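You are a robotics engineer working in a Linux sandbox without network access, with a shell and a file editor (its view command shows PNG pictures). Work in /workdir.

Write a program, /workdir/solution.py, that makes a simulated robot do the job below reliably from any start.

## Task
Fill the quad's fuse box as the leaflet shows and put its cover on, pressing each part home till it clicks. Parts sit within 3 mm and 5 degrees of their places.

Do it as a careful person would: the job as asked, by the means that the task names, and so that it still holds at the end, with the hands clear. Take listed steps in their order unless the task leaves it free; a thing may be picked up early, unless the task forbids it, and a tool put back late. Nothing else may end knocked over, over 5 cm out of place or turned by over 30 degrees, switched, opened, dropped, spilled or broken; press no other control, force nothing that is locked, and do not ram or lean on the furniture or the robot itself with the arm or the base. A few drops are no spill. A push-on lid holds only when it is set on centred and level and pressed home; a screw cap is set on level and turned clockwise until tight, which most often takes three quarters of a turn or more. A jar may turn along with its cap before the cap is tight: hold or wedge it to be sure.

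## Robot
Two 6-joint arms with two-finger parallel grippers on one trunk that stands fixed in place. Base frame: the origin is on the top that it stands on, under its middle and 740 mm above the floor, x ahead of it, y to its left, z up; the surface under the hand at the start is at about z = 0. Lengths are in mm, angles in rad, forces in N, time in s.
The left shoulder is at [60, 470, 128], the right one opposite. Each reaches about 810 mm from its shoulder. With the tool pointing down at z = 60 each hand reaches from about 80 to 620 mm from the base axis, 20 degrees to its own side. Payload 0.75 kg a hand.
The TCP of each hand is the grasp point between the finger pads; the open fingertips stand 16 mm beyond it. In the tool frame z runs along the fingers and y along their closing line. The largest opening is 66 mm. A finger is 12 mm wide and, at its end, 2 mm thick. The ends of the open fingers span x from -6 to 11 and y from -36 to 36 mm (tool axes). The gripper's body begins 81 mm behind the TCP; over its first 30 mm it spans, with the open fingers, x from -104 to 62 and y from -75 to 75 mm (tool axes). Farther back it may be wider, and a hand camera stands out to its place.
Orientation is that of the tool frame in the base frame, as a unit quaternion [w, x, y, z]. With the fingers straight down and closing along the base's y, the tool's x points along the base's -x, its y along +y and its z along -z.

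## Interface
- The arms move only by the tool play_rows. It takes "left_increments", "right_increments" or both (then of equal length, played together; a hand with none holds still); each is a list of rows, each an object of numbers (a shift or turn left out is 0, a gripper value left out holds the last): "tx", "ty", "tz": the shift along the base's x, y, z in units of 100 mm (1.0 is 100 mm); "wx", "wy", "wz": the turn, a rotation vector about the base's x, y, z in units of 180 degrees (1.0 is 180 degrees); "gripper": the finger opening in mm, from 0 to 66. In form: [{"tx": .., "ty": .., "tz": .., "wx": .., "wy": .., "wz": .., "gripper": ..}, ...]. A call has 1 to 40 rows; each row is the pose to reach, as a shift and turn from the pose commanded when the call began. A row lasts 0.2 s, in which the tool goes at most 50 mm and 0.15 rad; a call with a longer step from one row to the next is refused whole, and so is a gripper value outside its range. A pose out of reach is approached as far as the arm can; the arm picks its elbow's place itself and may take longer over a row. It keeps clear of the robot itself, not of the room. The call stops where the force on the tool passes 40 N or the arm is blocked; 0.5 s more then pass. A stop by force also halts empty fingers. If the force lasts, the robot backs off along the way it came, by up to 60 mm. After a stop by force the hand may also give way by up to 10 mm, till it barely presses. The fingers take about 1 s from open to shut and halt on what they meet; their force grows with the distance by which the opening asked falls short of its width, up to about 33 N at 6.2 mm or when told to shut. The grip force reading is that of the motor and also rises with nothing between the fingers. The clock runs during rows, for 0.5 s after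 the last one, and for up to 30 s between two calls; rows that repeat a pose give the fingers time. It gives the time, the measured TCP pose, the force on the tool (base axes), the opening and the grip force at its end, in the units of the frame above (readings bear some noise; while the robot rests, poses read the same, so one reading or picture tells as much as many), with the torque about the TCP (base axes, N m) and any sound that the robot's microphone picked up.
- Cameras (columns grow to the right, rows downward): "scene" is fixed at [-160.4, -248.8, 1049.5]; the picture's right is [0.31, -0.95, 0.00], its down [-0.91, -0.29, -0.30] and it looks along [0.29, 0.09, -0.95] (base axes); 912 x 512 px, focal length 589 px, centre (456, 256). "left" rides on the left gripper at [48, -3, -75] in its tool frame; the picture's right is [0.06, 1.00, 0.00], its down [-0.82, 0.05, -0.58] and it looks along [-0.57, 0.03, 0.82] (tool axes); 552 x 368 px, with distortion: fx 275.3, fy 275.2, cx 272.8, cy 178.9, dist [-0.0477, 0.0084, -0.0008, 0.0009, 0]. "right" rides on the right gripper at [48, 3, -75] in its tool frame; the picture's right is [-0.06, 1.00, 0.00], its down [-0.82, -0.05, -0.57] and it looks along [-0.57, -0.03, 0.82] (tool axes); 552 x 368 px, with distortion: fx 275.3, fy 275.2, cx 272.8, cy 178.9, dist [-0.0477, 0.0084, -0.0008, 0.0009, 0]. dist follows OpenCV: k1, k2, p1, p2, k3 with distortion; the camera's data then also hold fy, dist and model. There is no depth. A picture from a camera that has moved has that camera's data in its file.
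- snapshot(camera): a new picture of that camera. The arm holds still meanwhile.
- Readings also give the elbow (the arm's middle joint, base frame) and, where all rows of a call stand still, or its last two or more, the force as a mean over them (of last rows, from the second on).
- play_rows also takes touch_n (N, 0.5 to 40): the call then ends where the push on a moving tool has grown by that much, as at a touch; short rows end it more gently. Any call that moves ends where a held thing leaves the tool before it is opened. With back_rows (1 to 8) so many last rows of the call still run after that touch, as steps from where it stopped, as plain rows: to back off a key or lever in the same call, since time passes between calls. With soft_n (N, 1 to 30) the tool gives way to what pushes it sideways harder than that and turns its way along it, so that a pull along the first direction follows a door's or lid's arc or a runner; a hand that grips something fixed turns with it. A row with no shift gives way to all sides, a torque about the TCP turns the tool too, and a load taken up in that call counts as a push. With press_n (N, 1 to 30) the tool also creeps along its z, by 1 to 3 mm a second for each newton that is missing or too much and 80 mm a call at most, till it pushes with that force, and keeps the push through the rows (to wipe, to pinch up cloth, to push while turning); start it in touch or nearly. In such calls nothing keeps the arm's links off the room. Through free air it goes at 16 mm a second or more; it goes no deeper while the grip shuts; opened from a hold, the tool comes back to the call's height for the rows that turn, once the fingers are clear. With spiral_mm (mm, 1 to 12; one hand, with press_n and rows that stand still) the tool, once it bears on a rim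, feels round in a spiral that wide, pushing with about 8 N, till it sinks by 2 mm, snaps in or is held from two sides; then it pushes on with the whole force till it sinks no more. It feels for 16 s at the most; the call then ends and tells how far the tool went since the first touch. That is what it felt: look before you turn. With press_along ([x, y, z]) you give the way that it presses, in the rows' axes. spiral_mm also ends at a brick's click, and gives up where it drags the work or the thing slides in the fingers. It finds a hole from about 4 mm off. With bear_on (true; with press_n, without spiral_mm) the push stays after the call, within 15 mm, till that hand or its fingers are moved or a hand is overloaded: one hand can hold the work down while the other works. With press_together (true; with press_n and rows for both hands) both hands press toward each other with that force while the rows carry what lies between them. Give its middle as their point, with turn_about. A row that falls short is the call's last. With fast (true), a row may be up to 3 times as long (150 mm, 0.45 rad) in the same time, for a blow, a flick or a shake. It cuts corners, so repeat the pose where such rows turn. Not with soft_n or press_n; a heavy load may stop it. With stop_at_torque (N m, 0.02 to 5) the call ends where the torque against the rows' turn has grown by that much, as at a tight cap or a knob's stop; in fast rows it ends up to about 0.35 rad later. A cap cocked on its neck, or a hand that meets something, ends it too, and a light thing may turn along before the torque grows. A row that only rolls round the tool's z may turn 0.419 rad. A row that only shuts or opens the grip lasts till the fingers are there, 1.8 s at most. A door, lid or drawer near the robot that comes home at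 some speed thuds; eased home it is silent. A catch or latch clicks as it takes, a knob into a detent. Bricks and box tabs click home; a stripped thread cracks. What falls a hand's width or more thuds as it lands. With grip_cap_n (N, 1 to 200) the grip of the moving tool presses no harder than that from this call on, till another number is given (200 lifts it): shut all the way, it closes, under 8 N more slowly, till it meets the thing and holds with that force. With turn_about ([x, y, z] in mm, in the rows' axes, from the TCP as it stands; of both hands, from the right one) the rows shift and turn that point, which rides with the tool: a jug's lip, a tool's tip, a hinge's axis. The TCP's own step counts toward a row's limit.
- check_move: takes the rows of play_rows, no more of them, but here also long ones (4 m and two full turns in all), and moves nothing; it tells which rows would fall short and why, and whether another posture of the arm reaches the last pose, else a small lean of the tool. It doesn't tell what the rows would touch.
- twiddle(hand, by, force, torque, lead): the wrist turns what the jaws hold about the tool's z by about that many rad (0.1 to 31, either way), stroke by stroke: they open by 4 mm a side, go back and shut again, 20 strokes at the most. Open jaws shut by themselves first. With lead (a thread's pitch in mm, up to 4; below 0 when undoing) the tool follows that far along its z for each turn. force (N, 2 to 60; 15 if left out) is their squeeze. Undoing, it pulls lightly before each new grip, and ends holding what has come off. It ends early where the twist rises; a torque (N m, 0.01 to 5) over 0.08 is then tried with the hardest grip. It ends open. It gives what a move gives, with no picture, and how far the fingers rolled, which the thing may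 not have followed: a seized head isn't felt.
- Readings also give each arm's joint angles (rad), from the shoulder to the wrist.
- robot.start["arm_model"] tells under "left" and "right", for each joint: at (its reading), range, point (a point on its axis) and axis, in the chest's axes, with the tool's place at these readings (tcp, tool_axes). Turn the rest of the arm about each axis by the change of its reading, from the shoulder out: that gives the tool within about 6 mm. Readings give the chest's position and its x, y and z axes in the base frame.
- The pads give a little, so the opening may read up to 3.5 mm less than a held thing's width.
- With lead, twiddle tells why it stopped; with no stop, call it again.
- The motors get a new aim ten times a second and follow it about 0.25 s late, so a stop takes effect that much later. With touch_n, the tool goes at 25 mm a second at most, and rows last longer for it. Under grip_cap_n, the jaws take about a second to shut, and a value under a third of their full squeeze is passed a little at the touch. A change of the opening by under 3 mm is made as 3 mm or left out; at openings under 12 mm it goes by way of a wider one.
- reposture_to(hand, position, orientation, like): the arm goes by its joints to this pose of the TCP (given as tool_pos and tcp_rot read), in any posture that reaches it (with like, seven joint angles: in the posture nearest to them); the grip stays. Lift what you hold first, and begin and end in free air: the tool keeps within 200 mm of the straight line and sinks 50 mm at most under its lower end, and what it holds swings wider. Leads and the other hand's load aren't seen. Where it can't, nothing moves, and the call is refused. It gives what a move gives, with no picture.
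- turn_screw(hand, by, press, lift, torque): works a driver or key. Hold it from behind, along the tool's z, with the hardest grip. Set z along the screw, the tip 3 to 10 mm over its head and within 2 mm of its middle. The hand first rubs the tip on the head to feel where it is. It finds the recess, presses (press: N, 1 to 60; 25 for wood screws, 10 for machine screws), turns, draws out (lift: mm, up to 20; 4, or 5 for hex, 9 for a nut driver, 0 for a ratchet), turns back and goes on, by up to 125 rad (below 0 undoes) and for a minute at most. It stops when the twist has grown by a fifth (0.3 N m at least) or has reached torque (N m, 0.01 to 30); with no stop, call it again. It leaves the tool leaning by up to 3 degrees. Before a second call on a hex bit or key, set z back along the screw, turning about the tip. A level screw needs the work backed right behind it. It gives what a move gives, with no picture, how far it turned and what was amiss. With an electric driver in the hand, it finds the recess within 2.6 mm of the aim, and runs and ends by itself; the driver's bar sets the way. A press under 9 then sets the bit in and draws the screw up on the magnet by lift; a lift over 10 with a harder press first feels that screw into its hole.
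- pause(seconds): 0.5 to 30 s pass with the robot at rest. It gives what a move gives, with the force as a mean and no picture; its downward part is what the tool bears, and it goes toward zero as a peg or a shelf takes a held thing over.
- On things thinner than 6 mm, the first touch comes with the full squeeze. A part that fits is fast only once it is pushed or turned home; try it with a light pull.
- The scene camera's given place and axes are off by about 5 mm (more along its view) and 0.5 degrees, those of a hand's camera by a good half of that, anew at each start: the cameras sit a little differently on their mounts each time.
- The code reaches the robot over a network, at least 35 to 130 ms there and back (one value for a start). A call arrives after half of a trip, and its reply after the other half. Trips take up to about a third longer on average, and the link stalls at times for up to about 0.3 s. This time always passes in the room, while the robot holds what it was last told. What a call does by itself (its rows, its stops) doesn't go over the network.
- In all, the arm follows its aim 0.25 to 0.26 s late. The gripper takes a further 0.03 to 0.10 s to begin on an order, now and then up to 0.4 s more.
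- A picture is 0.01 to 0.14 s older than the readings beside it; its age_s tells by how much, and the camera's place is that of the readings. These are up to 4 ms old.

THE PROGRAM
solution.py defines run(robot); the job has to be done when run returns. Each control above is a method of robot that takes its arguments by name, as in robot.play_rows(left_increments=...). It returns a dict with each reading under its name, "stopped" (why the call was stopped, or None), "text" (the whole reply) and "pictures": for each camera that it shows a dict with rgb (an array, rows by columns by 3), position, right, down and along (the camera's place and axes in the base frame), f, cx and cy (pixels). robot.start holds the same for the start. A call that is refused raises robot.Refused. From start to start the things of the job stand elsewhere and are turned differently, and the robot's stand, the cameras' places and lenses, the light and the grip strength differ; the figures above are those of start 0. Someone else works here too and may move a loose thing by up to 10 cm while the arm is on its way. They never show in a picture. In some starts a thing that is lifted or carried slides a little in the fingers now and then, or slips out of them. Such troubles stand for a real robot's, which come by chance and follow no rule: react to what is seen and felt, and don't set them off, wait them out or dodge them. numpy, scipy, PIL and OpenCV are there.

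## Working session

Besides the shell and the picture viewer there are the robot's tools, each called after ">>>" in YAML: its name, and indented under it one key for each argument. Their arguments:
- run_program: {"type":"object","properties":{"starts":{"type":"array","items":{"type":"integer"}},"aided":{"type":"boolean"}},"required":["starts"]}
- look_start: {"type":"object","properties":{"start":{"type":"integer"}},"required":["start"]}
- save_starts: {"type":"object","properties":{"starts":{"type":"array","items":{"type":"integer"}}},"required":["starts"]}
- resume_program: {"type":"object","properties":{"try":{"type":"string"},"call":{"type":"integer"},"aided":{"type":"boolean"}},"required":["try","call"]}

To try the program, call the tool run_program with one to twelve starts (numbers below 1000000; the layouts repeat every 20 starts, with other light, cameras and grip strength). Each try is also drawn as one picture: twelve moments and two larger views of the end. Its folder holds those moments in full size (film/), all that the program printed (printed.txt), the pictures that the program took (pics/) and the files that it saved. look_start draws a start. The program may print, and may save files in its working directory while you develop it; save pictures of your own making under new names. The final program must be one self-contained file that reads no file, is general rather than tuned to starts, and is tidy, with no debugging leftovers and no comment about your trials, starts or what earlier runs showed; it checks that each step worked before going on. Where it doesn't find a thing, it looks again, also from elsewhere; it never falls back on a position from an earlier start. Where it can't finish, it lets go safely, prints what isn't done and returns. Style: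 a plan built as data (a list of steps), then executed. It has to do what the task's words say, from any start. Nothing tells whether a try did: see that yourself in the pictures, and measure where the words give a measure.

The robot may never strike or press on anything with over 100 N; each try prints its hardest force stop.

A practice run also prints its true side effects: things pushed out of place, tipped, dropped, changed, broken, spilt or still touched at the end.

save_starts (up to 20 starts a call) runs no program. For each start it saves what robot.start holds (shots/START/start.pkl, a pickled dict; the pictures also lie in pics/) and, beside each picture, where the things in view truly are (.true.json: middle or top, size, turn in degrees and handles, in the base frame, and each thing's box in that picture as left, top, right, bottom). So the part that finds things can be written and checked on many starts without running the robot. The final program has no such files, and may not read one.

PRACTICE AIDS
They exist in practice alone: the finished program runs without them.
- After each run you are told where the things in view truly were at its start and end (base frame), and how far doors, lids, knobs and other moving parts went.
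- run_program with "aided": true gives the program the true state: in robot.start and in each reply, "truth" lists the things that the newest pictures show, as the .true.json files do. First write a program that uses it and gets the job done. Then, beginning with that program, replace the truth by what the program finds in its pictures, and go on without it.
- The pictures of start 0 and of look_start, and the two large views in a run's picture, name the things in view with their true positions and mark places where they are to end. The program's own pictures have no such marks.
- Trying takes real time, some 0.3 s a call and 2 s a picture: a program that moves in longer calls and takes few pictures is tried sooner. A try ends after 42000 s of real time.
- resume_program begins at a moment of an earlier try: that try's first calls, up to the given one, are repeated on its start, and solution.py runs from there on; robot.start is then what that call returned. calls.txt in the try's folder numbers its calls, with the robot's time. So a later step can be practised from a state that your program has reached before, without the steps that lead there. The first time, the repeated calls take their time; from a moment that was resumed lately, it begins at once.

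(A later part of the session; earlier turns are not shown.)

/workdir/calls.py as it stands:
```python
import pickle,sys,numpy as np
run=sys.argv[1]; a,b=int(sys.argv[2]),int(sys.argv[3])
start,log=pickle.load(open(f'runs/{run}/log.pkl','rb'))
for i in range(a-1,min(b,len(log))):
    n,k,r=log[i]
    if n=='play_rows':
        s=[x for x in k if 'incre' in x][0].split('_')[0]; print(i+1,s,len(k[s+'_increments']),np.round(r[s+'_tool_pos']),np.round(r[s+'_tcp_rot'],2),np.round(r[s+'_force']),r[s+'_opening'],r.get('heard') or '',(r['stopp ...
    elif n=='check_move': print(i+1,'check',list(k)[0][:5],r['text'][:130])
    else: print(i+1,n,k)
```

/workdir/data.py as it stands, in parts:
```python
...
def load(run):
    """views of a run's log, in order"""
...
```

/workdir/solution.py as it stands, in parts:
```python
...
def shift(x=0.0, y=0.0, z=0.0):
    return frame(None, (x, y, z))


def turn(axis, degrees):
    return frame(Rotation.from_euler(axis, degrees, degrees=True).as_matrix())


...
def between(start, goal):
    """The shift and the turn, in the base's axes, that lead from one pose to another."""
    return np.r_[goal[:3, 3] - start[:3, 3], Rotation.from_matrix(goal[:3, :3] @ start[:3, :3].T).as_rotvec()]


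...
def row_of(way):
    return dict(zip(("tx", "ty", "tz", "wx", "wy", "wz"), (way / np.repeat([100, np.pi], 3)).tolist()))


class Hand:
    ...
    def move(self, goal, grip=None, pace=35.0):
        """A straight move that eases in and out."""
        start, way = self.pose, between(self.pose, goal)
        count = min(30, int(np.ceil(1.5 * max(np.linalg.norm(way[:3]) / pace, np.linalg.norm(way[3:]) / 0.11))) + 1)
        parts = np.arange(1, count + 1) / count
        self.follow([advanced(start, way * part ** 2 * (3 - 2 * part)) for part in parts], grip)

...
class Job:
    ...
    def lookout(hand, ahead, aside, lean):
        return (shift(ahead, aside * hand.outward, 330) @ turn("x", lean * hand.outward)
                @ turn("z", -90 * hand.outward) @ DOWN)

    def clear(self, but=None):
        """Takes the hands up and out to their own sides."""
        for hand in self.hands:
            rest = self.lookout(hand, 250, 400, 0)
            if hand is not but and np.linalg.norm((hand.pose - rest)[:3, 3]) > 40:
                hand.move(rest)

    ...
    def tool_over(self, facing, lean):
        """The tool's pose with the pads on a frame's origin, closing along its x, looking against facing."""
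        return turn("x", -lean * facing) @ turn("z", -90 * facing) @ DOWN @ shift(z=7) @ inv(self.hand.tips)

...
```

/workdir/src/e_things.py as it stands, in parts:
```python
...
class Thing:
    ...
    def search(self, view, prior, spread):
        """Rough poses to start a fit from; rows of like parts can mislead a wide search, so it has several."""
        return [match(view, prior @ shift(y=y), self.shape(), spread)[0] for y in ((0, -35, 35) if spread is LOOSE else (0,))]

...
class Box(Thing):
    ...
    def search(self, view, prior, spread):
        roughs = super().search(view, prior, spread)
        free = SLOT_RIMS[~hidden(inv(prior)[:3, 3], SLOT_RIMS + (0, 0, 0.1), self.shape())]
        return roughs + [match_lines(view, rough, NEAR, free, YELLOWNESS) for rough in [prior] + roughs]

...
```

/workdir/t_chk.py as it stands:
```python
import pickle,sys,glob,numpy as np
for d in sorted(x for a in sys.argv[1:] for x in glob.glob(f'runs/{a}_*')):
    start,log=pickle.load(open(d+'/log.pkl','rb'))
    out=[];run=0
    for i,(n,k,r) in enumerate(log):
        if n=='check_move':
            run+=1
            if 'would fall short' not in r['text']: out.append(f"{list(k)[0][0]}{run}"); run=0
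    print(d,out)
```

>>> run_program:
  starts: [1011,1005,1004,1001,1013,1014,1015,1016,1017,1018]

```text
start 1011: the program ran to its end; ended at 750 s after 501 calls; force stops 0; side effects: none; picture: runs/025_start1011/film.png
truly, at the start (base frame, mm): yellow maxi fuse middle [278.0, 50.0, 23.0], turned -90.0 degrees; green maxi fuse middle [278.0, 170.0, 23.0], turned -90.0 degrees; orange maxi fuse middle [278.0, 10.0, 23.0], turned -90.0 degrees; red maxi fuse middle [278.0, 90.0, 23.0], turned -90.0 degrees; blue maxi fuse middle [278.0, 210.0, 23.0], turned -90.0 degrees; cube relay middle [253.0, -331.0, 26.0], turned -90.0 degrees; cube relay middle [253.0, -389.0, 26.0], turned -90.0 degrees; clear fuse cover middle [335.0, -393.0, 23.0], turned -84.0 degrees; white maxi fuse middle [278.0, 130.0, 23.0], turned -90.0 degrees; fuse box leaflet middle [559.0, -379.0, 133.0], turned -106.0 degrees
truly, at the end (base frame, mm): yellow maxi fuse middle [277.0, -97.0, 38.0], turned -90.0 degrees; green maxi fuse middle [278.0, -151.0, 38.0], turned -90.0 degrees; orange maxi fuse middle [277.0, -133.0, 38.0], turned -90.0 degrees; red maxi fuse middle [278.0, -79.0, 38.0], turned -90.0 degrees; blue maxi fuse middle [278.0, -115.0, 38.0], turned -90.0 degrees; cube relay middle [278.0, -179.0, 40.0], turned -90.0 degrees; cube relay middle [278.0, -213.0, 40.0], turned -90.0 degrees; clear fuse cover middle [278.0, -150.0, 40.0], turned -90.0 degrees; fuse box leaflet middle [559.0, -379.0, 133.0], turned -106.0 degrees; white maxi fuse middle [278.0, 130.0, 23.0], turned -90.0 degrees
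The fuse box is filled and covered.
MB 579 cpu 218

start 1005: the program ran to its end; ended at 781 s after 522 calls; force stops 0; side effects: none; picture: runs/025_start1005/film.png
truly, at the start (base frame, mm): yellow maxi fuse middle [228.0, 100.0, 23.0], turned -90.0 degrees; green maxi fuse middle [228.0, 220.0, 23.0], turned -90.0 degrees; orange maxi fuse middle [228.0, 60.0, 23.0], turned -90.0 degrees; red maxi fuse middle [228.0, 140.0, 23.0], turned -90.0 degrees; blue maxi fuse middle [228.0, 260.0, 23.0], turned -90.0 degrees; cube relay middle [203.0, -339.0, 26.0], turned -90.0 degrees; clear fuse cover middle [274.0, -357.0, 23.0], turned -98.0 degrees; white maxi fuse middle [228.0, 180.0, 23.0], turned -90.0 degrees; fuse box leaflet middle [502.0, -354.0, 133.0], turned -79.0 degrees
truly, at the end (base frame, mm): yellow maxi fuse middle [228.0, -47.0, 38.0], turned -90.0 degrees; green maxi fuse middle [227.0, -101.0, 38.0], turned -90.0 degrees; orange maxi fuse middle [227.0, -83.0, 38.0], turned -90.0 degrees; red maxi fuse middle [228.0, -29.0, 37.0], turned -90.0 degrees; blue maxi fuse middle [228.0, -65.0, 37.0], turned -90.0 degrees; cube relay middle [228.0, -129.0, 41.0], turned -90.0 degrees; cube relay middle [228.0, -163.0, 41.0], turned -90.0 degrees; clear fuse cover middle [228.0, -100.0, 40.0], turned -90.0 degrees; fuse box leaflet middle [502.0, -354.0, 133.0], turned -79.0 degrees; white maxi fuse middle [228.0, 180.0, 23.0], turned -90.0 degrees
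314 HEARD pop
315 FAULT it sat crooked
The fuse box is filled and covered.
MB 584 cpu 212

start 1004: the program ran to its end; ended at 712 s after 483 calls; force stops 0; side effects: none; picture: runs/025_start1004/film.png
truly, at the start (base frame, mm): yellow maxi fuse middle [128.0, 100.0, 23.0], turned -90.0 degrees; green maxi fuse middle [128.0, 220.0, 23.0], turned -90.0 degrees; orange maxi fuse middle [128.0, 60.0, 23.0], turned -90.0 degrees; red maxi fuse middle [128.0, 140.0, 23.0], turned -90.0 degrees; blue maxi fuse middle [128.0, 260.0, 23.0], turned -90.0 degrees; cube relay middle [103.0, -281.0, 26.0], turned -90.0 degrees; cube relay middle [103.0, -339.0, 26.0], turned -90.0 degrees; clear fuse cover middle [209.0, -307.0, 23.0], turned -77.0 degrees; fuse box leaflet middle [423.0, -333.0, 133.0], turned -78.0 degrees; white maxi fuse middle [128.0, 180.0, 23.0], turned -90.0 degrees; flashlight middle [438.0, 485.0, 22.0], turned -35.0 degrees
truly, at the end (base frame, mm): yellow maxi fuse middle [127.0, -47.0, 38.0], turned -90.0 degrees; green maxi fuse middle [127.0, -101.0, 38.0], turned -90.0 degrees; orange maxi fuse middle [127.0, -83.0, 38.0], turned -90.0 degrees; red maxi fuse middle [127.0, -29.0, 38.0], turned -90.0 degrees; blue maxi fuse middle [127.0, -65.0, 38.0], turned -90.0 degrees; cube relay middle [128.0, -128.0, 41.0], turned -90.0 degrees; cube relay middle [128.0, -163.0, 40.0], turned -90.0 degrees; clear fuse cover middle [128.0, -100.0, 40.0], turned -90.0 degrees; fuse box leaflet middle [423.0, -333.0, 133.0], turned -78.0 degrees; flashlight middle [438.0, 485.0, 22.0], turned -35.0 degrees; white maxi fuse middle [128.0, 180.0, 23.0], turned -90.0 degrees
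The fuse box is filled and covered.
MB 558 cpu 205

start 1001: the program ran to its end; ended at 683 s after 511 calls; force stops 0; side effects: none; picture: runs/025_start1001/film.png
truly, at the start (base frame, mm): yellow maxi fuse middle [128.0, 100.0, 23.0], turned -90.0 degrees; green maxi fuse middle [128.0, 220.0, 23.0], turned -90.0 degrees; orange maxi fuse middle [128.0, 60.0, 23.0], turned -90.0 degrees; red maxi fuse middle [128.0, 140.0, 23.0], turned -90.0 degrees; blue maxi fuse middle [128.0, 260.0, 23.0], turned -90.0 degrees; cube relay middle [103.0, -281.0, 26.0], turned -90.0 degrees; cube relay middle [103.0, -339.0, 26.0], turned -90.0 degrees; clear fuse cover middle [215.0, -375.0, 23.0], turned -84.0 degrees; fuse box leaflet middle [384.0, -355.0, 133.0], turned -84.0 degrees; white maxi fuse middle [128.0, 180.0, 23.0], turned -90.0 degrees; flashlight middle [438.0, 485.0, 22.0], turned -35.0 degrees
truly, at the end (base frame, mm): yellow maxi fuse middle [128.0, -47.0, 38.0], turned -90.0 degrees; green maxi fuse middle [128.0, -101.0, 39.0], turned -90.0 degrees; orange maxi fuse middle [128.0, -83.0, 38.0], turned -90.0 degrees; red maxi fuse middle [128.0, -29.0, 38.0], turned -90.0 degrees; blue maxi fuse middle [129.0, -65.0, 38.0], turned -90.0 degrees; cube relay middle [128.0, -129.0, 40.0], turned -90.0 degrees; cube relay middle [128.0, -163.0, 40.0], turned -90.0 degrees; clear fuse cover middle [128.0, -100.0, 40.0], turned -90.0 degrees; fuse box leaflet middle [384.0, -355.0, 133.0], turned -84.0 degrees; flashlight middle [438.0, 485.0, 22.0], turned -35.0 degrees; white maxi fuse middle [128.0, 180.0, 23.0], turned -90.0 degrees
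374 FAULT the hand doesn't get there
The fuse box is filled and covered.
MB 557 cpu 191

start 1013: the program ran to its end; ended at 570 s after 659 calls; force stops 0; side effects: none; picture: runs/025_start1013/film.png
truly, at the start (base frame, mm): yellow maxi fuse middle [128.0, 100.0, 23.0], turned -90.0 degrees; green maxi fuse middle [128.0, 220.0, 23.0], turned -90.0 degrees; orange maxi fuse middle [128.0, 60.0, 23.0], turned -90.0 degrees; red maxi fuse middle [128.0, 140.0, 23.0], turned -90.0 degrees; blue maxi fuse middle [128.0, 260.0, 23.0], turned -90.0 degrees; cube relay middle [103.0, -281.0, 26.0], turned -90.0 degrees; cube relay middle [103.0, -339.0, 26.0], turned -90.0 degrees; clear fuse cover middle [200.0, -328.0, 23.0], turned -98.0 degrees; fuse box leaflet middle [378.0, -307.0, 133.0], turned -81.0 degrees; white maxi fuse middle [128.0, 180.0, 23.0], turned -90.0 degrees; flashlight middle [438.0, 485.0, 22.0], turned -35.0 degrees
truly, at the end (base frame, mm): yellow maxi fuse middle [128.0, -47.0, 37.0], turned -90.0 degrees; green maxi fuse middle [128.0, -101.0, 38.0], turned -90.0 degrees; orange maxi fuse middle [128.0, -83.0, 38.0], turned -90.0 degrees; red maxi fuse middle [128.0, -29.0, 37.0], turned -90.0 degrees; blue maxi fuse middle [129.0, -65.0, 38.0], turned -90.0 degrees; cube relay middle [129.0, -129.0, 41.0], turned -90.0 degrees; cube relay middle [103.0, -339.0, 26.0], turned -90.0 degrees; clear fuse cover middle [200.0, -328.0, 23.0], turned -98.0 degrees; fuse box leaflet middle [378.0, -307.0, 133.0], turned -81.0 degrees; flashlight middle [438.0, 485.0, 22.0], turned -35.0 degrees; white maxi fuse middle [128.0, 180.0, 23.0], turned -90.0 degrees
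392 FAULT it is out of reach
430 FAULT it is out of reach
468 FAULT it is out of reach
506 FAULT it is out of reach
544 FAULT it is out of reach
582 FAULT it is out of reach
620 FAULT it is out of reach
658 FAULT it is out of reach
Stopped: it is out of reach. Not done: fit the lamps relay, find the cover, fit the cover
MB 555 cpu 148

start 1014: the program ran to its end; ended at 803 s after 536 calls; force stops 0; side effects: none; picture: runs/025_start1014/film.png
truly, at the start (base frame, mm): yellow maxi fuse middle [278.0, 50.0, 23.0], turned -90.0 degrees; green maxi fuse middle [278.0, 170.0, 23.0], turned -90.0 degrees; orange maxi fuse middle [278.0, 10.0, 23.0], turned -90.0 degrees; red maxi fuse middle [278.0, 90.0, 23.0], turned -90.0 degrees; blue maxi fuse middle [278.0, 210.0, 23.0], turned -90.0 degrees; cube relay middle [253.0, -331.0, 26.0], turned -90.0 degrees; cube relay middle [253.0, -389.0, 26.0], turned -90.0 degrees; clear fuse cover middle [323.0, -429.0, 23.0], turned -89.0 degrees; white maxi fuse middle [278.0, 130.0, 23.0], turned -90.0 degrees; fuse box leaflet middle [542.0, -398.0, 133.0], turned -88.0 degrees
truly, at the end (base frame, mm): yellow maxi fuse middle [279.0, -97.0, 38.0], turned -90.0 degrees; green maxi fuse middle [278.0, -151.0, 38.0], turned -90.0 degrees; orange maxi fuse middle [278.0, -133.0, 38.0], turned -90.0 degrees; red maxi fuse middle [279.0, -79.0, 38.0], turned -90.0 degrees; blue maxi fuse middle [279.0, -115.0, 38.0], turned -90.0 degrees; cube relay middle [278.0, -179.0, 40.0], turned -89.0 degrees; cube relay middle [278.0, -213.0, 41.0], turned -90.0 degrees; clear fuse cover middle [278.0, -150.0, 40.0], turned -90.0 degrees; fuse box leaflet middle [542.0, -398.0, 133.0], turned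 -88.0 degrees; white maxi fuse middle [278.0, 130.0, 23.0], turned -90.0 degrees
288 FAULT the hand doesn't get there
471 FAULT the cover isn't where it was seen
The fuse box is filled and covered.
MB 586 cpu 222

start 1015: the program ran to its end; ended at 692 s after 507 calls; force stops 0; side effects: none; picture: runs/025_start1015/film.png
truly, at the start (base frame, mm): yellow maxi fuse middle [128.0, 100.0, 23.0], turned -90.0 degrees; green maxi fuse middle [128.0, 220.0, 23.0], turned -90.0 degrees; orange maxi fuse middle [128.0, 60.0, 23.0], turned -90.0 degrees; red maxi fuse middle [128.0, 140.0, 23.0], turned -90.0 degrees; blue maxi fuse middle [128.0, 260.0, 23.0], turned -90.0 degrees; cube relay middle [103.0, -281.0, 26.0], turned -90.0 degrees; cube relay middle [103.0, -339.0, 26.0], turned -90.0 degrees; clear fuse cover middle [198.0, -312.0, 23.0], turned -87.0 degrees; fuse box leaflet middle [389.0, -381.0, 133.0], turned -93.0 degrees; white maxi fuse middle [128.0, 180.0, 23.0], turned -90.0 degrees; flashlight middle [438.0, 485.0, 22.0], turned -35.0 degrees
truly, at the end (base frame, mm): yellow maxi fuse middle [128.0, -47.0, 38.0], turned -90.0 degrees; green maxi fuse middle [127.0, -101.0, 38.0], turned -90.0 degrees; orange maxi fuse middle [127.0, -83.0, 38.0], turned -90.0 degrees; red maxi fuse middle [127.0, -29.0, 38.0], turned -90.0 degrees; blue maxi fuse middle [128.0, -65.0, 38.0], turned -90.0 degrees; cube relay middle [128.0, -129.0, 40.0], turned -90.0 degrees; cube relay middle [128.0, -163.0, 41.0], turned -90.0 degrees; clear fuse cover middle [128.0, -100.0, 40.0], turned -90.0 degrees; fuse box leaflet middle [389.0, -381.0, 133.0], turned -93.0 degrees; flashlight middle [438.0, 485.0, 22.0], turned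 -35.0 degrees; white maxi fuse middle [128.0, 180.0, 23.0], turned -90.0 degrees
371 FAULT the hand doesn't get there
The fuse box is filled and covered.
MB 576 cpu 201

start 1016: the program ran to its end; ended at 695 s after 486 calls; force stops 0; side effects: none; picture: runs/025_start1016/film.png
truly, at the start (base frame, mm): yellow maxi fuse middle [278.0, 50.0, 23.0], turned -90.0 degrees; green maxi fuse middle [278.0, 170.0, 23.0], turned -90.0 degrees; orange maxi fuse middle [278.0, 10.0, 23.0], turned -90.0 degrees; red maxi fuse middle [278.0, 90.0, 23.0], turned -90.0 degrees; blue maxi fuse middle [278.0, 210.0, 23.0], turned -90.0 degrees; cube relay middle [253.0, -331.0, 26.0], turned -90.0 degrees; cube relay middle [253.0, -389.0, 26.0], turned -90.0 degrees; clear fuse cover middle [318.0, -385.0, 23.0], turned -93.0 degrees; white maxi fuse middle [278.0, 130.0, 23.0], turned -90.0 degrees; fuse box leaflet middle [515.0, -390.0, 133.0], turned -85.0 degrees
truly, at the end (base frame, mm): yellow maxi fuse middle [279.0, -97.0, 38.0], turned -90.0 degrees; green maxi fuse middle [279.0, -151.0, 38.0], turned -90.0 degrees; orange maxi fuse middle [278.0, -133.0, 38.0], turned -90.0 degrees; red maxi fuse middle [279.0, -79.0, 38.0], turned -90.0 degrees; blue maxi fuse middle [279.0, -115.0, 38.0], turned -90.0 degrees; cube relay middle [278.0, -179.0, 41.0], turned -90.0 degrees; cube relay middle [278.0, -213.0, 40.0], turned -90.0 degrees; clear fuse cover middle [278.0, -150.0, 40.0], turned -90.0 degrees; fuse box leaflet middle [515.0, -390.0, 133.0], turned -85.0 degrees; white maxi fuse middle [278.0, 130.0, 23.0], turned -90.0 degrees
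The fuse box is filled and covered.
MB 589 cpu 192

start 1017: the program ran to its end; ended at 696 s after 484 calls; force stops 0; side effects: none; picture: runs/025_start1017/film.png
truly, at the start (base frame, mm): yellow maxi fuse middle [128.0, 100.0, 23.0], turned -90.0 degrees; green maxi fuse middle [128.0, 220.0, 23.0], turned -90.0 degrees; orange maxi fuse middle [128.0, 60.0, 23.0], turned -90.0 degrees; red maxi fuse middle [128.0, 140.0, 23.0], turned -90.0 degrees; blue maxi fuse middle [128.0, 260.0, 23.0], turned -90.0 degrees; cube relay middle [103.0, -281.0, 26.0], turned -90.0 degrees; cube relay middle [103.0, -339.0, 26.0], turned -90.0 degrees; clear fuse cover middle [210.0, -322.0, 23.0], turned -101.0 degrees; fuse box leaflet middle [396.0, -373.0, 133.0], turned -94.0 degrees; white maxi fuse middle [128.0, 180.0, 23.0], turned -90.0 degrees
truly, at the end (base frame, mm): yellow maxi fuse middle [129.0, -47.0, 39.0], turned -90.0 degrees; green maxi fuse middle [128.0, -101.0, 38.0], turned -90.0 degrees; orange maxi fuse middle [129.0, -83.0, 38.0], turned -90.0 degrees; red maxi fuse middle [129.0, -29.0, 38.0], turned -90.0 degrees; blue maxi fuse middle [129.0, -65.0, 38.0], turned -90.0 degrees; cube relay middle [128.0, -129.0, 40.0], turned -90.0 degrees; cube relay middle [128.0, -163.0, 41.0], turned -90.0 degrees; clear fuse cover middle [128.0, -100.0, 40.0], turned -90.0 degrees; fuse box leaflet middle [396.0, -373.0, 133.0], turned -94.0 degrees; flashlight middle [438.0, 485.0, 22.0], turned -35.0 degrees; white maxi fuse middle [128.0, 180.0, 23.0], turned -90.0 degrees
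The fuse box is filled and covered.
MB 547 cpu 191

start 1018: the program ran to its end; ended at 647 s after 752 calls; force stops 0; side effects: none; picture: runs/025_start1018/film.png
truly, at the start (base frame, mm): yellow maxi fuse middle [128.0, 100.0, 23.0], turned -90.0 degrees; green maxi fuse middle [128.0, 220.0, 23.0], turned -90.0 degrees; orange maxi fuse middle [128.0, 60.0, 23.0], turned -90.0 degrees; red maxi fuse middle [128.0, 140.0, 23.0], turned -90.0 degrees; blue maxi fuse middle [128.0, 260.0, 23.0], turned -90.0 degrees; cube relay middle [103.0, -281.0, 26.0], turned -90.0 degrees; cube relay middle [103.0, -339.0, 26.0], turned -90.0 degrees; clear fuse cover middle [194.0, -379.0, 23.0], turned -77.0 degrees; fuse box leaflet middle [396.0, -316.0, 133.0], turned -90.0 degrees; white maxi fuse middle [128.0, 180.0, 23.0], turned -90.0 degrees; flashlight middle [438.0, 485.0, 22.0], turned -35.0 degrees
truly, at the end (base frame, mm): yellow maxi fuse middle [128.0, -47.0, 38.0], turned -90.0 degrees; green maxi fuse middle [128.0, -101.0, 38.0], turned -90.0 degrees; orange maxi fuse middle [129.0, -83.0, 38.0], turned -90.0 degrees; red maxi fuse middle [129.0, -29.0, 38.0], turned -90.0 degrees; blue maxi fuse middle [128.0, -65.0, 37.0], turned -90.0 degrees; cube relay middle [128.0, -129.0, 40.0], turned -90.0 degrees; cube relay middle [128.0, -163.0, 40.0], turned -90.0 degrees; clear fuse cover middle [194.0, -379.0, 23.0], turned -77.0 degrees; fuse box leaflet middle [396.0, -316.0, 133.0], turned -90.0 degrees; flashlight middle [438.0, 485.0, 22.0], turned -35.0 degrees; white maxi fuse middle [128.0, 180.0, 23.0], turned -90.0 degrees
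372 FAULT the hand doesn't get there
485 FAULT it is out of reach
523 FAULT it is out of reach
561 FAULT it is out of reach
599 FAULT it is out of reach
637 FAULT it is out of reach
675 FAULT it is out of reach
713 FAULT it is out of reach
751 FAULT it is out of reach
Stopped: it is out of reach. Not done: fit the cover
MB 566 cpu 168
```

```bash
cd /workdir && python t_chk.py 025 | cut -c1-120; python - <<'E'
import pickle,re
for run,a,b in (('025_start1013',354,392),('025_start1018',447,485)):
    start,log=pickle.load(open(f'/workdir/runs/{run}/log.pkl','rb'))
    print(run)
    for i in range(a-2,b):
        n,k,r=log[i]
        if n=='check_move' and 'right_increments' in k:
            m=re.search(r'short: (row [\d, ]*) \(row \d: (.*?); short by ([\d.]+)',r['text']); print('  ',i,m and (m[1],m[2][-12:],m[3]))
E
for s in 1001 1015 1018 1014; do grep -B4 "doesn't get there" runs/025_start$s/notes.txt | cut -c1-170; done; grep -B3 -A6 "cover isn't" runs/025_start1014/notes.txt | cut -c1-170
```

```text
runs/025_start1001 ['l1', 'l1', 'l1', 'l2', 'l1', 'l1', 'r1', 'r17', 'r18', 'r9']
runs/025_start1004 ['l1', 'l1', 'l1', 'l3', 'l1', 'l1', 'r1', 'r14', 'r1']
runs/025_start1005 ['l1', 'l1', 'l1', 'l4', 'l3', 'l2', 'r1', 'r1', 'r1']
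runs/025_start1011 ['l1', 'l1', 'l4', 'l3', 'l7', 'l6', 'l5', 'r1', 'r1', 'r1']
runs/025_start1013 ['l1', 'l1', 'l1', 'l3', 'l1', 'l1', 'r1']
runs/025_start1014 ['l1', 'l4', 'l3', 'l7', 'l6', 'l5', 'r1', 'r1', 'r1', 'r1']
runs/025_start1015 ['l1', 'l1', 'l1', 'l3', 'l1', 'l1', 'r1', 'r17', 'r18', 'r1']
runs/025_start1016 ['l1', 'l5', 'l3', 'l7', 'l6', 'l5', 'r1', 'r1', 'r1']
runs/025_start1017 ['l1', 'l1', 'l1', 'l3', 'l2', 'l1', 'r1', 'r14', 'r1']
runs/025_start1018 ['l1', 'l1', 'l1', 'l3', 'l1', 'l1', 'r1', 'r18', 'r19']
025_start1013
   353 ('row 1, 3', "robot's body", '20.0')
   354 ('row 1, 3', "robot's body", '16.0')
   355 ('row 1, 3, 4', "robot's body", '26.0')
   356 ('row 1, 3', "robot's body", '12.0')
   357 ('row 1, 3, 4', "robot's body", '31.0')
   358 ('row 1, 3', "robot's body", '9.0')
   359 ('row 1, 2, 3, 4', "robot's body", '42.0')
   360 ('row 1, 2, 3, 4', "robot's body", '54.0')
   361 ('row 1, 3, 4', "robot's body", '6.0')
   362 ('row 3, 4', "robot's body", '34.0')
   363 ('row 1, 3, 4', "robot's body", '11.0')
   364 ('row 3, 4', "robot's body", '27.0')
   365 ('row 1, 2, 3, 4', "robot's body", '16.0')
   366 ('row 3, 4', "robot's body", '22.0')
   367 ('row 1, 2, 3, 4', "robot's body", '30.0')
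   368 ('row 1, 2, 3, 4', "robot's body", '43.0')
   369 ('row 3, 4', "robot's body", '17.0')
   370 ('row 3, 4', "robot's body", '9.0')
   371 ('row 3', "robot's body", '4.0')
025_start1018
   447 ('row 3', "robot's body", '43.0')
   448 ('row 3', "robot's body", '45.0')
   449 ('row 3', "robot's body", '46.0')
   450 ('row 3', "robot's body", '47.0')
   451 ('row 3, 4', "robot's body", '48.0')
   452 ('row 3, 4, 5, 6, 7, 8', "robot's body", '48.0')
   453 ('row 3, 4, 5, 6, 7, 8', "robot's body", '50.0')
   454 ('row 3, 4, 5, 6, 7, 8', "robot's body", '50.0')
   455 ('row 3, 4', "robot's body", '36.0')
   456 ('row 3, 4', "robot's body", '38.0')
   457 ('row 3, 4', "robot's body", '41.0')
   458 ('row 3, 4, 5', "robot's body", '42.0')
   459 ('row 3, 4, 5', "robot's body", '45.0')
   460 ('row 3, 4, 5, 6, 7', "robot's body", '48.0')
   461 ('row 3, 4, 5, 6, 7, 8', "robot's body", '48.0')
   462 ('row 3, 4, 5, 6, 7, 8', "robot's body", '50.0')
   463 ('row 3, 4', "robot's body", '32.0')
   464 ('row 3, 4', "robot's body", '30.0')
   465 ('row 3, 4', "robot's body", '26.0')
371 SHORT an: row 1 (row 1: the arm would meet the robot's body; short by 7.0 mm and 0.017 rad)
372 SHORT an: row 1 (row 1: the arm would meet the robot's body; short by 7.0 mm and 0.017 rad)
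373 SHORT an: row 1 (row 1: the arm would meet the robot's body; short by 7.0 mm and 0.017 rad)
374 SHORT an: row 1 (row 1: the arm would meet the robot's body; short by 7.0 mm and 0.017 rad)
374 fault the hand doesn't get there
368 SHORT an: row 1 (row 1: the arm would meet the robot's body; short by 7.0 mm and 0.017 rad)
369 SHORT an: row 1 (row 1: the arm would meet the robot's body; short by 7.0 mm and 0.017 rad)
370 SHORT an: row 1 (row 1: the arm would meet the robot's body; short by 6.0 mm and 0.017 rad)
371 SHORT an: row 1 (row 1: the arm would meet the robot's body; short by 7.0 mm and 0.017 rad)
371 fault the hand doesn't get there
369 SHORT an: row 1 (row 1: the arm would meet the robot's body; short by 7.0 mm and 0.017 rad)
370 SHORT an: row 1 (row 1: the arm would meet the robot's body; short by 7.0 mm and 0.017 rad)
371 SHORT an: row 1 (row 1: the arm would meet the robot's body; short by 7.0 mm and 0.017 rad)
372 SHORT an: row 1 (row 1: the arm would meet the robot's body; short by 7.0 mm and 0.017 rad)
372 fault the hand doesn't get there
283 hover [ 0.4 14.2] h 44.3 [ 0. -0.3 0.4] [ 1. -1. 1.]
285 feel blue fuse s 0.75 S [-0. -0.5 -0.3 0.6 -0.5 0. ] 28.1
285 see fuse box m 2.61 w 1 sl 4/4 [ 0.3 -0.4 0.6 -0.1 0. -0. ]
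285 hover [ 0.4 -1.1] h 28.4 [-0.2 -0.3 0.1] [-3. 7. -1.]
288 fault the hand doesn't get there
467 see cover m 0.73 w 18 sl 0/0 [ 0.6 -10.3 23.2 0.5 1.3 1. ]
471 see cover m -1.00 w 4 sl 0/0 [ 1.1 0.3 -0.6 -1.5 1.1 0.5]
471 see cover m -1.00 w 18 sl 0/0 [ 1.1 0.3 -0.6 -1.5 1.1 0.5]
471 fault the cover isn't where it was seen
475 survey cover None None []
477 survey cover right (300, 450, 15) [(np.float64(0.79), 323, -449), (np.float64(0.79), 323, -449), (np.float64(0.79), 323, -449)]
481 see fuse box m 2.25 w 4 sl 0/0 [ 0.7 -0.5 -0.2 -0.1 -0.1 -0.1]
484 see cover m 0.94 w 18 sl 0/0 [-2.9 15. -5.6 -2.3 0.4 1.5]
487 see cover m 1.00 w 4 sl 0/0 [ 2.4 2.7 1.7 0.1 -0.4 0.4]
489 see cover m 0.98 w 4 sl 0/0 [0.3 1. 0.8 0.5 0.1 0.3]
```

```bash
cd /workdir && cat > t_reach.py <<'E'

import re
def run(robot):
    job=Job(robot); hand=job.hand=job.hands[1]; job.clear()
    hand.move(job.lookout(hand,220,250,0))
    def short(pose,grip=None):
        rows=[row_of(between(hand.command,p)) for p in (shift(z=150)@pose,pose)]
        if grip is not None:
            for r in rows: r['gripper']=grip
        t=robot.check_move(right_increments=rows)['text']
        m=re.search(r'short: (row [\d, ]*) \(row \d: (.*?); short by ([\d.]+)',t)
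        return 0 if not m else (int(float(m[3])) if m[1]=='row 2' else -1)
    cover=shift(194,-379,0)@turn('z',13)
    for facing in (-1,1):
        for off in (0,20,40):
            print('cover',facing,off,[short(cover@shift(y=off,z=31)@job.tool_over(facing,l)) for l in (-30,-20,-10,0,10,20,30)])
    print('grip',[short(cover@shift(z=31)@job.tool_over(-1,0),g) for g in (66,55,30,0)])
    print('dx',[short(shift(x=d)@cover@shift(z=31)@job.tool_over(-1,0)) for d in (0,5,10,15,20,30)])
    print('side',[short(cover@shift(z=31)@turn('y',a)@job.tool_over(-1,0)) for a in (0,3,6,9,12)])
    relay=shift(103,-339,19)
    for facing in (-1,1):
        for off in (-8,0,8):
            print('relay',facing,off,[short(relay@shift(y=off,z=12)@job.tool_over(facing,l)) for l in (-30,-20,-15,-10,-5,0,10,20,30)])
    for roll in (90,-90):
        print('relay roll',roll,[short(relay@shift(z=12)@turn('z',roll)@job.tool_over(-1,l)) for l in (-30,-20,-10,0,10,20,30)])
E
cat src/[a-z]_*.py t_reach.py > solution.py
```

```text
(no output)
```

>>> run_program:
  starts: [1018]
  aided: true

```text
start 1018: the program ran to its end; ended at 26 s after 128 calls; force stops 0; side effects: none; picture: runs/026_start1018/film.png
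truly, at the start (base frame, mm): yellow maxi fuse middle [128.0, 100.0, 23.0], turned -90.0 degrees; green maxi fuse middle [128.0, 220.0, 23.0], turned -90.0 degrees; orange maxi fuse middle [128.0, 60.0, 23.0], turned -90.0 degrees; red maxi fuse middle [128.0, 140.0, 23.0], turned -90.0 degrees; blue maxi fuse middle [128.0, 260.0, 23.0], turned -90.0 degrees; cube relay middle [103.0, -281.0, 26.0], turned -90.0 degrees; cube relay middle [103.0, -339.0, 26.0], turned -90.0 degrees; clear fuse cover middle [194.0, -379.0, 23.0], turned -77.0 degrees; fuse box leaflet middle [396.0, -316.0, 133.0], turned -90.0 degrees; white maxi fuse middle [128.0, 180.0, 23.0], turned -90.0 degrees; flashlight middle [438.0, 485.0, 22.0], turned -35.0 degrees
truly, at the end (base frame, mm): yellow maxi fuse middle [128.0, 100.0, 23.0], turned -90.0 degrees; green maxi fuse middle [128.0, 220.0, 23.0], turned -90.0 degrees; orange maxi fuse middle [128.0, 60.0, 23.0], turned -90.0 degrees; red maxi fuse middle [128.0, 140.0, 23.0], turned -90.0 degrees; blue maxi fuse middle [128.0, 260.0, 23.0], turned -90.0 degrees; cube relay middle [103.0, -281.0, 26.0], turned -90.0 degrees; cube relay middle [103.0, -339.0, 26.0], turned -90.0 degrees; clear fuse cover middle [194.0, -379.0, 23.0], turned -77.0 degrees; fuse box leaflet middle [396.0, -316.0, 133.0], turned -90.0 degrees; flashlight middle [438.0, 485.0, 22.0], turned -35.0 degrees; white maxi fuse middle [128.0, 180.0, 23.0], turned -90.0 degrees
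cover -1 0 [5, 22, 27, 32, 36, 39, 42]
cover -1 20 [0, 0, 0, 9, 19, 25, 31]
cover -1 40 [0, 0, 0, 0, 0, 9, 19]
cover 1 0 [39, 34, 31, 27, 24, 17, 9]
cover 1 20 [31, 25, 19, 11, 0, 0, 0]
cover 1 40 [21, 12, 0, 0, 0, 0, 0]
grip [32, 32, 32, 32]
dx [32, 25, 16, 7, 0, 0]
side [32, 30, 23, 19, 11]
relay -1 -8 [0, 0, 0, 0, 14, 25, 35, 40, 44]
relay -1 0 [0, 0, 0, 0, 0, 0, 19, 31, 37]
relay -1 8 [0, 0, 0, 0, 0, 0, 5, 17, 31]
relay 1 -8 [-1, -1, -1, -1, -1, -1, 9, 0, 0]
relay 1 0 [-1, -1, -1, -1, -1, -1, 0, 0, 0]
relay 1 8 [-1, -1, -1, -1, -1, -1, 0, 0, 0]
relay roll 90 [54, 53, 51, 51, 53, 54, 55]
relay roll -90 [50, 50, 49, 49, 50, 51, 54]
```

```bash
cd /workdir && python calls.py 025_start1014 276 300; awk '$1>=279 && $1<=304' runs/025_start1014/notes.txt | cut -c1-120; ls runs/025_start1014/d28*
```

```text
276 left 6 [277. 206. 102.] [ 0.12  0.73  0.67 -0.11] [ 0. -0. -4.] 28.1  
277 snapshot {'camera': 'left'}
278 left 15 [ 278. -101.  124.] [ 0.12  0.72  0.68 -0.1 ] [-3.  7. -2.] 28.1  
279 left 2 [ 277. -102.  126.] [ 0.13  0.72  0.67 -0.11] [ 2. -5.  0.] 28.1  
280 left 2 [ 276. -102.  114.] [ 0.12  0.72  0.68 -0.11] [ 4. -8.  1.] 28.1  
281 snapshot {'camera': 'left'}
282 left 3 [ 278. -103.  100.] [ 0.13  0.72  0.68 -0.11] [ 1. -1.  1.] 28.1  
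283 snapshot {'camera': 'left'}
284 left 4 [ 278. -119.   84.] [ 0.13  0.72  0.67 -0.11] [-3.  7. -1.] 28.1  
285 snapshot {'camera': 'left'}
286 left 3 [ 276. -118.   74.] [ 0.13  0.72  0.67 -0.11] [-0. -1.  1.] 28.1  
287 left 2 [ 278. -117.   69.] [ 0.13  0.72  0.67 -0.11] [ 0. -2.  2.] 28.1  
288 left 2 [ 281. -120.   83.] [ 0.14  0.72  0.68 -0.11] [-1.  3. -2.] 28.1  
289 left 4 [ 280. -119.   90.] [ 0.13  0.72  0.67 -0.11] [-1.  2. -3.] 28.1  
290 left 6 [ 282. -120.  133.] [ 0.13  0.72  0.68 -0.11] [-3.  8. -2.] 28.1  
291 left 2 [ 276. -103.  133.] [ 0.13  0.72  0.67 -0.11] [ 4. -9.  1.] 28.1  
292 left 2 [ 277. -100.  120.] [ 0.13  0.72  0.67 -0.11] [ 3. -9.  2.] 28.1  
293 left 2 [ 277. -100.  120.] [ 0.13  0.72  0.68 -0.11] [-2.  3.  0.] 28.1  
294 snapshot {'camera': 'left'}
295 left 3 [ 278. -107.  107.] [ 0.13  0.72  0.67 -0.12] [-0.  1.  1.] 28.1  
296 left 2 [ 278. -106.   99.] [ 0.13  0.72  0.67 -0.12] [-3.  5. -1.] 28.1  
297 snapshot {'camera': 'left'}
298 left 4 [ 277. -115.   80.] [ 0.13  0.72  0.68 -0.11] [-2.  8. -1.] 28.1  
299 left 2 [ 278. -117.   81.] [ 0.13  0.72  0.67 -0.12] [-4.  7. -2.] 28.1  
300 snapshot {'camera': 'left'}
281 feel blue fuse s 0.75 S [ 0.1 -0.9 -0.7 0.5 -0.5 -0.1] 28.1
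281 see fuse box m 2.43 w 2.5 sl 1/1 [ 1.1 -1. -0. -0.1 -0.4 0.4]
281 hover [-1.3 16.1] h 58.4 [ 0.6 0.6 -0.3] [ 4. -8. 1.]
283 feel blue fuse s 0.77 S [ 0.1 -0.7 -0.5 0.4 -0.6 -0.1] 28.1
283 see fuse box m 2.61 w 2.5 sl 4/4 [-0.9 0. -0.3 0. 0.3 -0.2]
283 hover [ 0.4 14.2] h 44.3 [ 0. -0.3 0.4] [ 1. -1. 1.]
285 feel blue fuse s 0.75 S [-0. -0.5 -0.3 0.6 -0.5 0. ] 28.1
285 see fuse box m 2.61 w 1 sl 4/4 [ 0.3 -0.4 0.6 -0.1 0. -0. ]
285 hover [ 0.4 -1.1] h 28.4 [-0.2 -0.3 0.1] [-3. 7. -1.]
288 fault the hand doesn't get there
294 feel blue fuse s 0.75 S [ 0.1 -0.9 -0.7 0.6 -0.5 0. ] 28.1
294 see fuse box m 2.22 w 2.5 sl 0/0 [ 0.9 0.7 -0.8 0. 0.3 -0. ]
294 hover [-1. 17.6] h 64.6 [ 0.1 -0.3 0.6] [-2. 3. 0.]
297 feel blue fuse s 0.79 S [ 0. -0.6 -0.4 0.8 -0.5 -0. ] 28.1
297 see fuse box m 2.61 w 2.5 sl 3/3 [-0.8 -0.2 0.4 -0. -0.2 0. ]
297 hover [-0.4 11.5] h 43.9 [ 0.2 0.4 -0.3] [-3. 5. -1.]
300 feel blue fuse s 0.76 S [ 0. -0.6 -0.4 0.7 -0.5 0. ] 28.1
300 see fuse box m 2.61 w 1 sl 4/4 [-0.5 -0.4 0.7 -0.1 0.1 -0. ]
300 hover [0.3 0.1] h 25.5 [-0. -0. -0.3] [-4. 7. -2.]
302 feel blue fuse s 0.76 S [-0.1 -0.7 -0.3 -0.1 -0.4 -0.1] 28.1
302 see fuse box m 2.61 w 1 sl 4/4 [-0.3 0. -0.7 0.1 -0.2 -0. ]
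302 hover [0.8 0.5] h 18.6 [-0.3 0.4 0. ] [-0. -1. 1.]
303 sink [0. 0.] [-0. 0.] h 16.0 [0. 0.1 0.3] [-3. 7. -1.]
304 sink [0. 0.] [-0.8 -1.1] h 13.2 [-0.1 -0.1 -0.1] [-1. 1. 1.]
runs/025_start1014/d281_feel.jpg
runs/025_start1014/d281_see.jpg
runs/025_start1014/d283_feel.jpg
runs/025_start1014/d283_see.jpg
runs/025_start1014/d285_feel.jpg
runs/025_start1014/d285_see.jpg
```

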